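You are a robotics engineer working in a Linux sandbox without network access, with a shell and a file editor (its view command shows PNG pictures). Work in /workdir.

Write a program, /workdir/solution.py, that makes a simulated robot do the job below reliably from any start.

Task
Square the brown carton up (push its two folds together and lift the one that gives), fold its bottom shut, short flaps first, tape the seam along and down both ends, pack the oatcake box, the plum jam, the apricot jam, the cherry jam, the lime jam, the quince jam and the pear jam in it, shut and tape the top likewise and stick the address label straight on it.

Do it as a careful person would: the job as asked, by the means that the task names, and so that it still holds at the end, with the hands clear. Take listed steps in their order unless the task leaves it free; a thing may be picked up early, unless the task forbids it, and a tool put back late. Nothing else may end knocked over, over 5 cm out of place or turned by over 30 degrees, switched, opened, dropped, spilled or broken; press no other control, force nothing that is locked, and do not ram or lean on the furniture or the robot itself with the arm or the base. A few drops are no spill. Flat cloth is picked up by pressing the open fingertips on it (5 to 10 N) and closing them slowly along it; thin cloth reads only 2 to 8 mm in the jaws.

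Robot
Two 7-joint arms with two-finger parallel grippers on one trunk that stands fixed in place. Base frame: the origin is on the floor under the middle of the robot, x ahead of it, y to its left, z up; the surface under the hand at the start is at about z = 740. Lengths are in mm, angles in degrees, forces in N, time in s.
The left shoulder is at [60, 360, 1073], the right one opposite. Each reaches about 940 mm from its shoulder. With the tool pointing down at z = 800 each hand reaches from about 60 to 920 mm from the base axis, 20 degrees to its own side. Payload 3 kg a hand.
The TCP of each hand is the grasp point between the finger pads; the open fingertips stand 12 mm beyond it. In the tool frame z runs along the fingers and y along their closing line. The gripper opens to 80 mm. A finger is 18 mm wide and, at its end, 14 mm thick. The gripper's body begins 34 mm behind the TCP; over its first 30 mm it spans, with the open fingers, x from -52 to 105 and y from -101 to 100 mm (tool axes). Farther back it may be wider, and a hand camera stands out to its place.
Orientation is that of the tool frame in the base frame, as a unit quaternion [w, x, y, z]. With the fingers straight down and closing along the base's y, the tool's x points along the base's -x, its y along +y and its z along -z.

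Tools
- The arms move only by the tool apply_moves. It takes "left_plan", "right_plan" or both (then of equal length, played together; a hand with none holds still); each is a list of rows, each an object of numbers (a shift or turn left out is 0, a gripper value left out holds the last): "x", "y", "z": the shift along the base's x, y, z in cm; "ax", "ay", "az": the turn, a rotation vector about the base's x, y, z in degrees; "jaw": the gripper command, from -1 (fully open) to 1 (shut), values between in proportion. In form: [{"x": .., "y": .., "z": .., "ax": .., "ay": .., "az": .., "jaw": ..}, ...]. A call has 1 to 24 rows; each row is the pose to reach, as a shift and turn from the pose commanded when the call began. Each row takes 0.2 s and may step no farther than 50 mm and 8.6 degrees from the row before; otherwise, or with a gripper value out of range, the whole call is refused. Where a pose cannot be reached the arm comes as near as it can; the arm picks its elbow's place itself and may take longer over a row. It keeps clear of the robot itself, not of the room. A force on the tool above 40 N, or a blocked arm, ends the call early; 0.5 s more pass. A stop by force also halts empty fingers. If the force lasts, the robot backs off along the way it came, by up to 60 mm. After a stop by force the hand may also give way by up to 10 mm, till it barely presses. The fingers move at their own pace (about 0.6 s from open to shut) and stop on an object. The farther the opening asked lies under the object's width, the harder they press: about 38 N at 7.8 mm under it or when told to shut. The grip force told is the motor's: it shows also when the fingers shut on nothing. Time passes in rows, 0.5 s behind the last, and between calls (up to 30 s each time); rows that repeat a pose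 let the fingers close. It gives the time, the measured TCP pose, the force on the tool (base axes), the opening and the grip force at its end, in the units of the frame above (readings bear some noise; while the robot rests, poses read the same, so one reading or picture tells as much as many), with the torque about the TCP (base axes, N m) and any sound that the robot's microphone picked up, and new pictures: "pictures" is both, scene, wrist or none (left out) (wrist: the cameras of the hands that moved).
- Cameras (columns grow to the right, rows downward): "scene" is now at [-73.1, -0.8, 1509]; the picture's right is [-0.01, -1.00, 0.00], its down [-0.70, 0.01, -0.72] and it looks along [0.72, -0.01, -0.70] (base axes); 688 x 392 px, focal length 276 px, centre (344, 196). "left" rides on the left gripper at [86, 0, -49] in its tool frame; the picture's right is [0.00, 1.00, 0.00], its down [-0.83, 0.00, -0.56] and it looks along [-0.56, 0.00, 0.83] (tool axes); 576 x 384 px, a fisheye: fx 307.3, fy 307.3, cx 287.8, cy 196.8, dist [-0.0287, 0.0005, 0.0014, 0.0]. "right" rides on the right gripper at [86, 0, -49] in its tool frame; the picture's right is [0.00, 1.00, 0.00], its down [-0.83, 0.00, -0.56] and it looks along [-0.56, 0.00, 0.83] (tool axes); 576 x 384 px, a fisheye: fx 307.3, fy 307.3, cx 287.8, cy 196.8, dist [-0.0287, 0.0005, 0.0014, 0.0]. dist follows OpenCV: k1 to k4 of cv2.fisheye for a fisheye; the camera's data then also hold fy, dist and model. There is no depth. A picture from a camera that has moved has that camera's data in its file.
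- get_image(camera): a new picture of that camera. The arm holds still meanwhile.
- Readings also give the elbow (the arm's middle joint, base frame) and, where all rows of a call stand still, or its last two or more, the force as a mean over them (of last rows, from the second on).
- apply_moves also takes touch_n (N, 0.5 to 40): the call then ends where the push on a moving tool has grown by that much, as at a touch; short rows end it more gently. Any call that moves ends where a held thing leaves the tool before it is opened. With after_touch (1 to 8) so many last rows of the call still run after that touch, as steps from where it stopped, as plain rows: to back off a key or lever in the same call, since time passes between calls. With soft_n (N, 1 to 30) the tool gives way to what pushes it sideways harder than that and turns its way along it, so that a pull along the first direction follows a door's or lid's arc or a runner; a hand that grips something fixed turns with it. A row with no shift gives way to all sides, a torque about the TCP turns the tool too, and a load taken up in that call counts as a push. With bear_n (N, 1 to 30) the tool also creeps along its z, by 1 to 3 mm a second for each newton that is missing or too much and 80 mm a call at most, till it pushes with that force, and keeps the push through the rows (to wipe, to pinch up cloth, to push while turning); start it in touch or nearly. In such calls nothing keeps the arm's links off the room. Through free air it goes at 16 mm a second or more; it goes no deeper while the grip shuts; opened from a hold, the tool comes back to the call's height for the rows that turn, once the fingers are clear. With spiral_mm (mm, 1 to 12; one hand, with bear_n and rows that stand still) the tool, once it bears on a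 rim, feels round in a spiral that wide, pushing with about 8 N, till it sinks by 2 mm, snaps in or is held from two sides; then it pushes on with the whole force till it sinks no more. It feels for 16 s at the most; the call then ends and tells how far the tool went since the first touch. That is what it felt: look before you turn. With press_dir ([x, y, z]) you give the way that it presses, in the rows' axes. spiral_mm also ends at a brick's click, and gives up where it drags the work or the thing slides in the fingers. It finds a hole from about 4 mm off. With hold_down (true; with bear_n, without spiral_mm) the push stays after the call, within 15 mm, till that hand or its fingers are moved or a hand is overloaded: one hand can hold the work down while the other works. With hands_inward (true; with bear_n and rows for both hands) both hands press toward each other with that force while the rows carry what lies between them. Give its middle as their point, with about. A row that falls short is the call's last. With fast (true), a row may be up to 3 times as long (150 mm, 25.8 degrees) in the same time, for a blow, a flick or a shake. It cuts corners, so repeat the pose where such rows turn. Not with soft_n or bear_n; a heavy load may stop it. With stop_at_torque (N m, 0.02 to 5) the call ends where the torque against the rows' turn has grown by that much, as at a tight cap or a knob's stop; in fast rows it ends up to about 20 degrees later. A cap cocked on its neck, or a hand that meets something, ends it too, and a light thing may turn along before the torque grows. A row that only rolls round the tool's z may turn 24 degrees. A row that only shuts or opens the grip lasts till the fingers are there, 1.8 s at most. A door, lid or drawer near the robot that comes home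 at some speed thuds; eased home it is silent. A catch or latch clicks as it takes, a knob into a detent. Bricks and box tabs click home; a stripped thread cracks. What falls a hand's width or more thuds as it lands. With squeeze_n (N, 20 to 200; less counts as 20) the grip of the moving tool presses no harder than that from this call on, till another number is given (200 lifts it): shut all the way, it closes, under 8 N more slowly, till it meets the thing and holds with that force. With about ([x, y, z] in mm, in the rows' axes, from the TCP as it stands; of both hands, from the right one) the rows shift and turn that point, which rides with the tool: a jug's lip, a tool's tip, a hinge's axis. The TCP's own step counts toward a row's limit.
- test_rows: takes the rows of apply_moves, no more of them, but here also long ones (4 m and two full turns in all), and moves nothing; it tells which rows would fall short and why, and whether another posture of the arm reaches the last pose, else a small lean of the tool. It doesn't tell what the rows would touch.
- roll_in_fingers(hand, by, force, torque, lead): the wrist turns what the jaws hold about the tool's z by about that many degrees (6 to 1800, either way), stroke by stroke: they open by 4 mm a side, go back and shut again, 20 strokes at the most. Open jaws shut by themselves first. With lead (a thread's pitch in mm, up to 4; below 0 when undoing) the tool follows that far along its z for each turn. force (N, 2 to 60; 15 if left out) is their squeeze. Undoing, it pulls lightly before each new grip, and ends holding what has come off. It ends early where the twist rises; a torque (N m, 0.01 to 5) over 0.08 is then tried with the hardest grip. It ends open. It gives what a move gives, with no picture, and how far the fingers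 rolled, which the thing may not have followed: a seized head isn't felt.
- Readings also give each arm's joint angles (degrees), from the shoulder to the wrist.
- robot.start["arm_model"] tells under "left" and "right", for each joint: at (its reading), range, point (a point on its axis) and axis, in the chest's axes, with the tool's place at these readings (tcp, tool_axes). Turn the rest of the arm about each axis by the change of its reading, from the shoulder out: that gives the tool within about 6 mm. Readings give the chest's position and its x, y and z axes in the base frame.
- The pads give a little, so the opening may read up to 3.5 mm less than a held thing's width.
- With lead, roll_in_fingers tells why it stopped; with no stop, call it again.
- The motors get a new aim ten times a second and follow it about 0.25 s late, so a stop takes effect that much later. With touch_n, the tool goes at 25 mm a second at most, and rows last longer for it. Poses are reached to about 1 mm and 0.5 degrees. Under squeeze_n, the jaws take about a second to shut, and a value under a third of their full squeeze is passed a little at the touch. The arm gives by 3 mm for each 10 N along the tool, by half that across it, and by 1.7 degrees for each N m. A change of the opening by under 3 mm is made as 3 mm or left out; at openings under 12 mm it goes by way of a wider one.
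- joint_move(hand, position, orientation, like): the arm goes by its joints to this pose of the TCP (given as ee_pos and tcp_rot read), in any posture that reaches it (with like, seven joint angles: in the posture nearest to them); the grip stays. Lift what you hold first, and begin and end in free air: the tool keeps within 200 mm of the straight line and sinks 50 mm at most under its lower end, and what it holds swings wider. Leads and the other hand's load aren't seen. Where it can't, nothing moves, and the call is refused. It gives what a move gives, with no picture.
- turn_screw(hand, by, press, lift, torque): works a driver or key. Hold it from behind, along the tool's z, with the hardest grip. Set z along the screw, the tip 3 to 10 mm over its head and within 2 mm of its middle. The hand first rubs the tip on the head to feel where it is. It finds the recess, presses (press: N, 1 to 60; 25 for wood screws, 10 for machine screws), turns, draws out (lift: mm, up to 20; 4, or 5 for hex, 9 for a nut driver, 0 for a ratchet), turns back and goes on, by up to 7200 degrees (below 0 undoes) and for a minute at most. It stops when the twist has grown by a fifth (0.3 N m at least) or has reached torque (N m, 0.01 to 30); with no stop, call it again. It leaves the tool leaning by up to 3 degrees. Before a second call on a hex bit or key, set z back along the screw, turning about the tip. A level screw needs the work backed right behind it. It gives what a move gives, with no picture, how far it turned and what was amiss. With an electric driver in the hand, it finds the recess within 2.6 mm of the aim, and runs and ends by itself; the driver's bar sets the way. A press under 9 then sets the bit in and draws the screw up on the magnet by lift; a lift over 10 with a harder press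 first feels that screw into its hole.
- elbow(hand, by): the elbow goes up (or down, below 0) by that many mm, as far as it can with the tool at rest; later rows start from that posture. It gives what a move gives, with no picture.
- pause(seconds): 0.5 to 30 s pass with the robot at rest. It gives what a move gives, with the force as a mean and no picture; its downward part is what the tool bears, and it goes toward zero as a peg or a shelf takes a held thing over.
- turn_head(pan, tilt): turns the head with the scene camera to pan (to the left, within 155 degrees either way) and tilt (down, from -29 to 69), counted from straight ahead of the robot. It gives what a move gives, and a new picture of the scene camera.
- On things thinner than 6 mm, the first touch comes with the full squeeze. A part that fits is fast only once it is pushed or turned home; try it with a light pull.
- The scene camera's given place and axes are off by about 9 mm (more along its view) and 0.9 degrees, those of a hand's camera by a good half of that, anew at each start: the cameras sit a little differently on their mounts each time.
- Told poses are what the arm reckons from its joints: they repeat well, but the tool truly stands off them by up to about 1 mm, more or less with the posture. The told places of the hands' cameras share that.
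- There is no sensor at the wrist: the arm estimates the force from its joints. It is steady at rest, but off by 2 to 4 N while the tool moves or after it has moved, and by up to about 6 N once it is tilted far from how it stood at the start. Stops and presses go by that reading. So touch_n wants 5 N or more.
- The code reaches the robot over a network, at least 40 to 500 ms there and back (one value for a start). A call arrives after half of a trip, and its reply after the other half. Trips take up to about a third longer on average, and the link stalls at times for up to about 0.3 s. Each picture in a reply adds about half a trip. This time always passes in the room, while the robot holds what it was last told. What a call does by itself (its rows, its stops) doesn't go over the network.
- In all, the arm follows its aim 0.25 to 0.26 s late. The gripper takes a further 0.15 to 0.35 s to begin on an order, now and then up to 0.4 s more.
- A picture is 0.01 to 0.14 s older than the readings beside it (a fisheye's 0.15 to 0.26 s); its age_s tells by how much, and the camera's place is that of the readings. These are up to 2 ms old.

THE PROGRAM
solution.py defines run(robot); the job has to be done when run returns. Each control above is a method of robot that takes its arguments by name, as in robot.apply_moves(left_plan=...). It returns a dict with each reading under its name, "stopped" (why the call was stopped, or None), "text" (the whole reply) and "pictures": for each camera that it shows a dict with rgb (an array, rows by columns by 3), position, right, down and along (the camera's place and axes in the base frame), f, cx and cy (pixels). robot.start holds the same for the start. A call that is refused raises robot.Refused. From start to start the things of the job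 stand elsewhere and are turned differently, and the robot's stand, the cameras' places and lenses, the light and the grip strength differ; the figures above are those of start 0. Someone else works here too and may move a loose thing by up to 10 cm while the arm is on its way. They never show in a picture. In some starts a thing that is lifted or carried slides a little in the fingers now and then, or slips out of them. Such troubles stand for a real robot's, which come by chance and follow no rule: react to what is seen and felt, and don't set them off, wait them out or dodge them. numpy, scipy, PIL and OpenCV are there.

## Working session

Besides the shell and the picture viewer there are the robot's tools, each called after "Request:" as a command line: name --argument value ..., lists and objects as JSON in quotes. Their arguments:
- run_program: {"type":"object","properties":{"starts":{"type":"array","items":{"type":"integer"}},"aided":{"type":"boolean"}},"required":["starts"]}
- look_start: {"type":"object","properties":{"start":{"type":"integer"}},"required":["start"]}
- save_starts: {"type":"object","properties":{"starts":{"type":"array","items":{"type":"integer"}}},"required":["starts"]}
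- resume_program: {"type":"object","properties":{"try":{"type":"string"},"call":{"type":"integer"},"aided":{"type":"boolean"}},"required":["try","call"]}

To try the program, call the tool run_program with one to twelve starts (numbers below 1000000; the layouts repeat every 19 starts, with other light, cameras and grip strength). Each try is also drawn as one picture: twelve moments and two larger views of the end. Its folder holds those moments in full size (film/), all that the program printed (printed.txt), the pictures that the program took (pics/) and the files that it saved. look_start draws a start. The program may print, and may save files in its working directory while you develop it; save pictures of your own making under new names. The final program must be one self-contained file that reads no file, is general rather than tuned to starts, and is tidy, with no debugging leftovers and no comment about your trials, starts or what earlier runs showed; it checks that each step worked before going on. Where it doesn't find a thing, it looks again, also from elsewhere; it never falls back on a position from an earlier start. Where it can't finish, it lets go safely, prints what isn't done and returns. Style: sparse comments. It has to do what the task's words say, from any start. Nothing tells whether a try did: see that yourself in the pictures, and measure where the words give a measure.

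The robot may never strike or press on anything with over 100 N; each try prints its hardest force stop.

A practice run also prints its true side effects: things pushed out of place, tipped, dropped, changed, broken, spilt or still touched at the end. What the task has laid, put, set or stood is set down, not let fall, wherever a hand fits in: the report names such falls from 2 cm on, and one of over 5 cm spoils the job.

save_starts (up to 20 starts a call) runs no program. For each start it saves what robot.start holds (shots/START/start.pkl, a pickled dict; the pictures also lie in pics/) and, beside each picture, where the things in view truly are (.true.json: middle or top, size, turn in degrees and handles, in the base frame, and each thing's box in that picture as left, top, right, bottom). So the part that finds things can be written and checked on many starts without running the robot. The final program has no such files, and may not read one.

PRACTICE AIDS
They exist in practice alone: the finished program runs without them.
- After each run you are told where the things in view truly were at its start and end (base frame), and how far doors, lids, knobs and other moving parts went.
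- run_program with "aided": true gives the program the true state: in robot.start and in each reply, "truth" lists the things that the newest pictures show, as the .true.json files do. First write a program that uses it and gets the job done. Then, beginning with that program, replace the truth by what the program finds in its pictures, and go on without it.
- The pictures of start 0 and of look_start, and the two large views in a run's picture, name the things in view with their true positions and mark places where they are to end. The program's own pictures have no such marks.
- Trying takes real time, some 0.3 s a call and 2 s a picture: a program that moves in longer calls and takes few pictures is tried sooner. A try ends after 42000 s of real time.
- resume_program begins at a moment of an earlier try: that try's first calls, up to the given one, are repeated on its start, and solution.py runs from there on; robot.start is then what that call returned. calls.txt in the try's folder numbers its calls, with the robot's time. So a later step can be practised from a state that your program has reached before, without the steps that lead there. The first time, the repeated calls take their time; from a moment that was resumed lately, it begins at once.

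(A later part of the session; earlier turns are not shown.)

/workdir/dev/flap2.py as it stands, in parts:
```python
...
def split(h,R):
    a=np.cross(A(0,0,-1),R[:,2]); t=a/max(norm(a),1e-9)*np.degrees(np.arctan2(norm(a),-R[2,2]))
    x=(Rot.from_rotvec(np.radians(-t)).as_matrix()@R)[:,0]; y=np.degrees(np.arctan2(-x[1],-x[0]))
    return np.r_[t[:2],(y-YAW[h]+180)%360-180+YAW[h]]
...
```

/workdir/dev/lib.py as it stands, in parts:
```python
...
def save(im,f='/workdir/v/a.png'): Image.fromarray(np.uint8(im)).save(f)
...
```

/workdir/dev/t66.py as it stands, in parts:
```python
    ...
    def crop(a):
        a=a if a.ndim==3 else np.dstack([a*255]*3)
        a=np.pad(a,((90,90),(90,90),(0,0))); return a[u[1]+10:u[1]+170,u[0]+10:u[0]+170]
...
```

```bash
cd /workdir; cmp solution.py src_146/solution_146.py && cmp solution.py runs/146_start170/solution.py && echo same; cat dev/ends.py; python3 dev/ends.py 146; ls runs/146_start170/pics | grep png | tr '\n' ' '; cat runs/146_start170/pics/$(ls runs/146_start170/pics | grep json | tail -1)
```

```text
same
import sys,glob
from PIL import Image,ImageDraw
runs=sorted(glob.glob(f'/workdir/runs/{sys.argv[1]}_*')); W=Image.new('RGB',(4*380,250*((len(runs)+1)//2)))
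for i,r in enumerate(runs):
    for j,c in enumerate(('left','right')):
        f=sorted(glob.glob(f'{r}/pics/*_{c}.png'),key=lambda f:int(f.split('/')[-1].split('_')[0]))[-2]
        a=Image.open(f).convert('RGB').crop((130,20,446,228)).resize((380,250),Image.LANCZOS).point(lambda v:min(255,int(v*1.35)))
        ImageDraw.Draw(a).text((3,3),r.split('/')[-1]+' '+c,fill=(255,255,0)); W.paste(a,((2*(i%2)+j)*380,(i//2)*250))
W.save('/workdir/v/a.png')
000_left.png 000_right.png 000_scene.png 003_left.png 004_right.png 008_left.png 009_right.png 013_left.png 014_right.png 018_left.png 019_right.png 022_left.png 024_right.png 028_right.png 043_right.png 064_left.png 065_right.png 074_left.png 075_right.png 096_left.png 097_right.png 122_left.png 123_right.png 131_left.png 132_right.png 148_left.png 149_right.png 159_left.png 160_right.png 164_right.png 220_left.png 221_right.png 224_left.png 237_right.png 250_left.png 251_right.png 266_left.png 267_right.png 275_left.png 276_right.png 283_left.png 284_right.png 287_left.png 303_left.png 324_left.png 341_left.png 358_right.png 366_right.png 369_right.png 385_right.png 406_right.png 423_left.png 424_right.png 432_left.png 433_right.png 447_left.png 448_right.png 457_left.png 458_right.png 471_left.png 472_right.png 476_right.png 531_left.png 532_right.png 538_left.png 544_left.png 560_left.png 561_right.png 577_left.png 578_right.png 581_left.png 582_right.png {"position": [485.2, -327.1, 1100.0], "right": [-0.0006, 1.0, -0.0015], "down": [0.8262, 0.0014, 0.5635], "along": [0.5635, -0.0008, -0.8262], "f": 307.3, "cx": 287.8, "cy": 196.8, "fy": 307.3, "dist": [-0.0287, 0.0005, 0.0014, 0.0], "model": "fisheye", "age_s": 0.192}
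```

View /workdir/v/a.png

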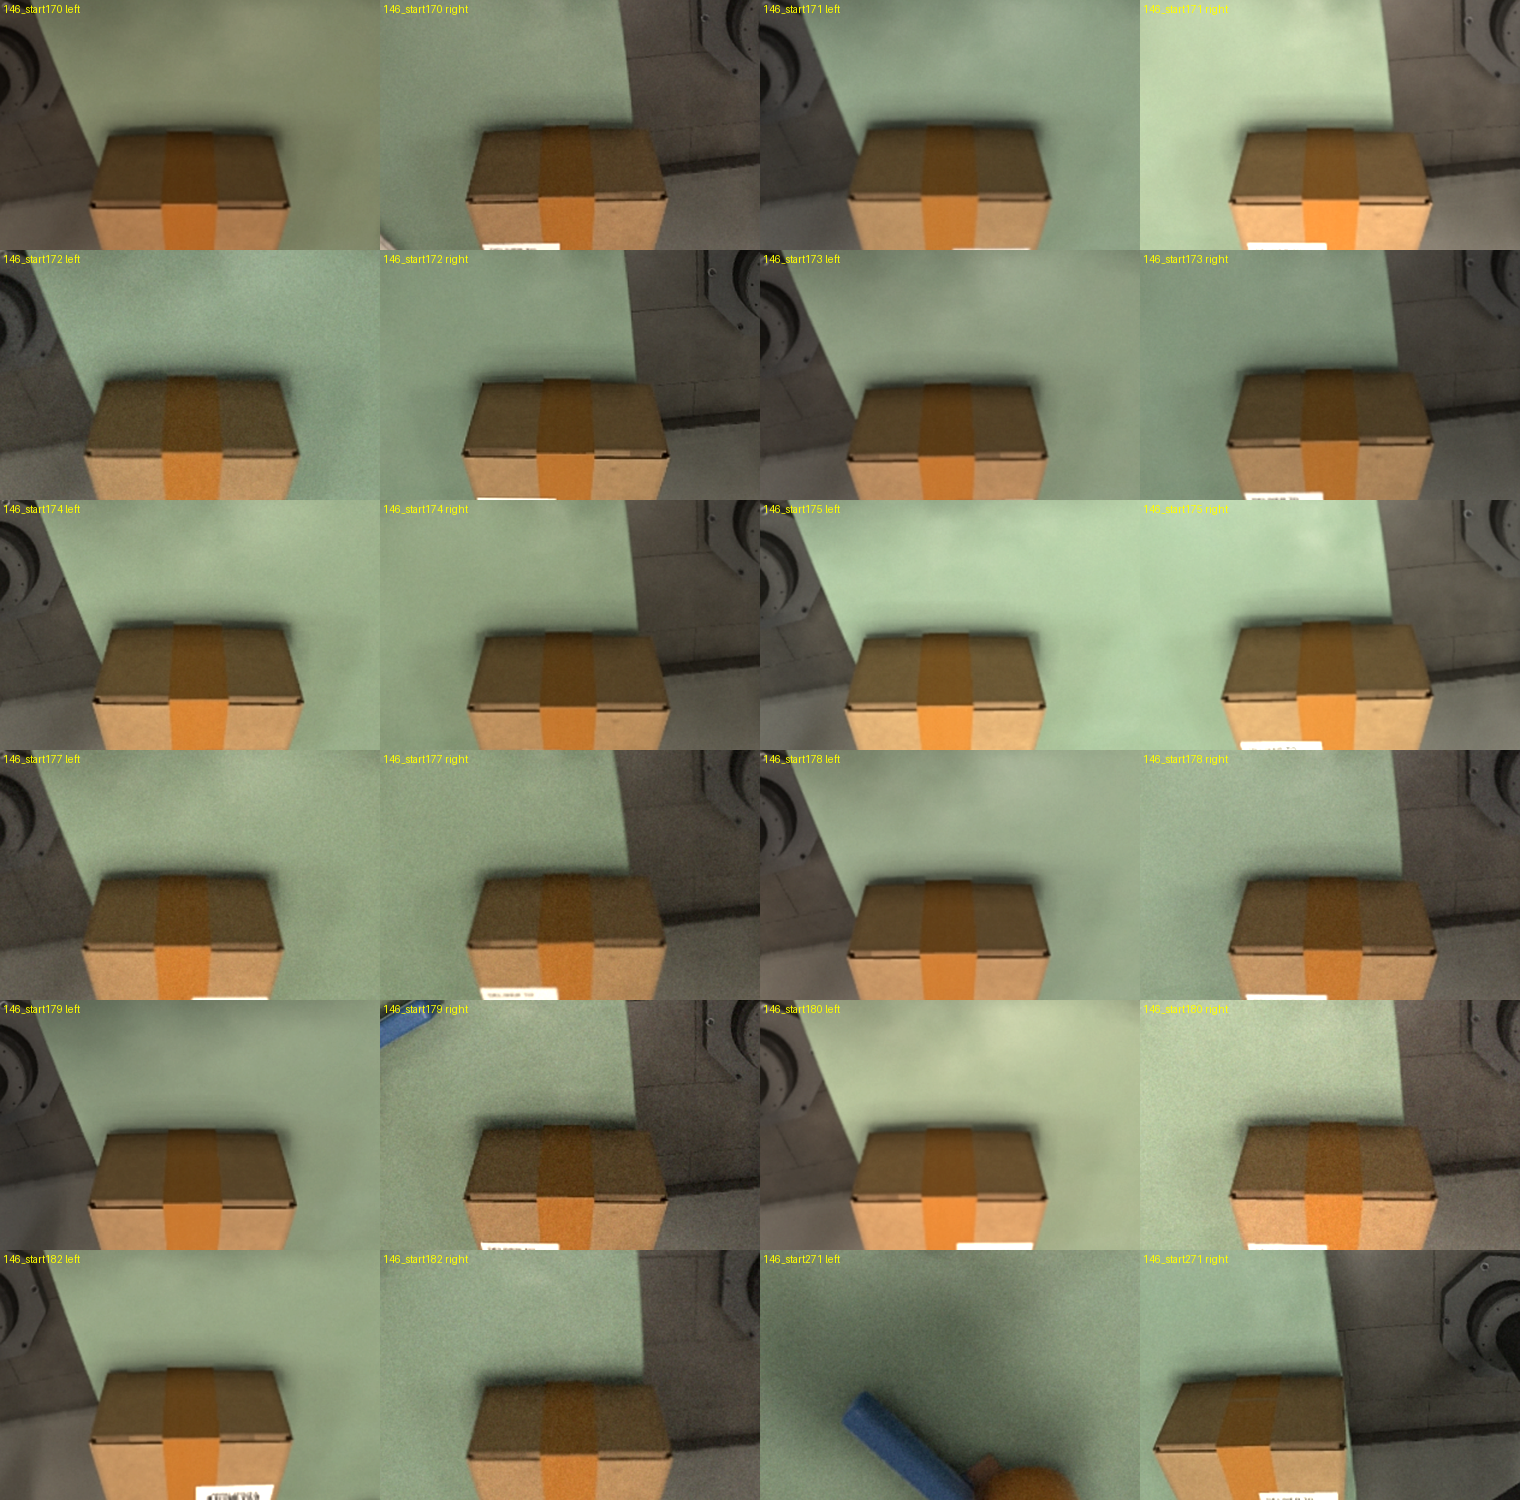

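```bash
cd /workdir; cat > dev/packed.py <<'E'
import sys,glob
from PIL import Image,ImageDraw
runs=sorted(glob.glob(f'/workdir/runs/{sys.argv[1]}_*')); W=Image.new('RGB',(4*380,250*((len(runs)+1)//2+1)))
def put(f,i,label,box=(110,70,466,304)):
    a=Image.open(f).convert('RGB').crop(box).resize((380,250),Image.LANCZOS).point(lambda v:min(255,int(v*1.5)))
    ImageDraw.Draw(a).text((3,3),label,fill=(255,255,0)); W.paste(a,((i%4)*380,(i//4)*250))
for i,r in enumerate(runs):
    F=sorted((int(f.split('/')[-1].split('_')[0]),f) for f in glob.glob(f'{r}/pics/*.png'))
    pairs=[k for k in range(len(F)-1) if F[k+1][0]==F[k][0]+1 and 'left' in F[k][1] and 'right' in F[k+1][1]]
    k=[b for a,b in zip(pairs,pairs[1:]) if b-a-2>=7][-1]
    for j in 0,1: put(F[k+j][1],2*i+j,r.split('/')[-1]+' '+F[k+j][1].split('/')[-1])
    if r.endswith('271'):
        for j,k in enumerate(pairs[-3:-1]):
            for m in 0,1: put(F[k+m][1],24+2*j+m,'271 end '+F[k+m][1].split('/')[-1],(90,40,486,300))
W.save('/workdir/v/b.png')
E
python3 dev/packed.py 146
```

```text
(no output)
```

View /workdir/v/b.png

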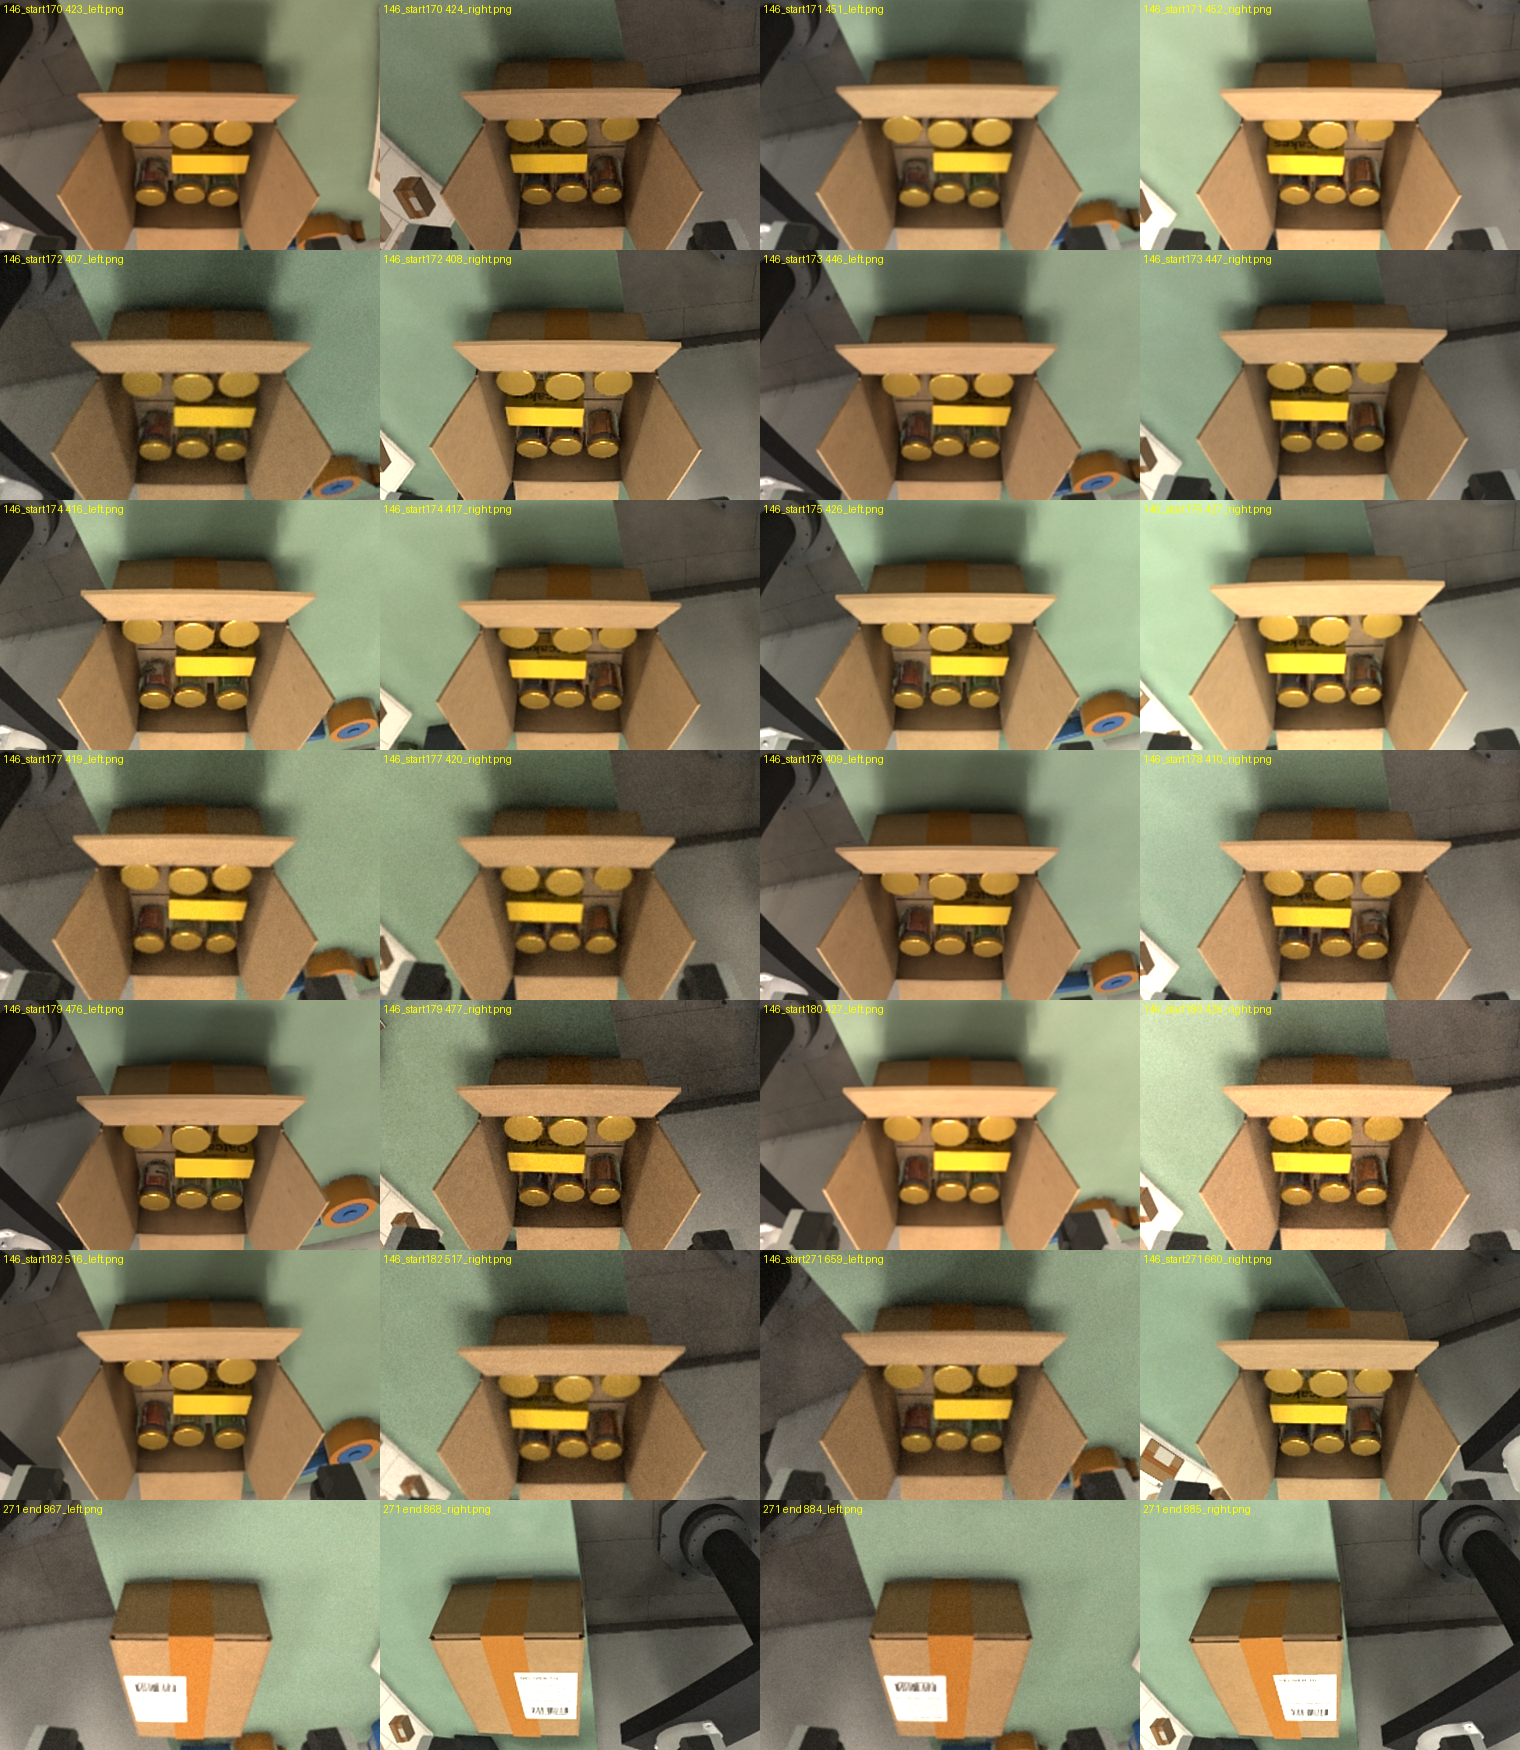

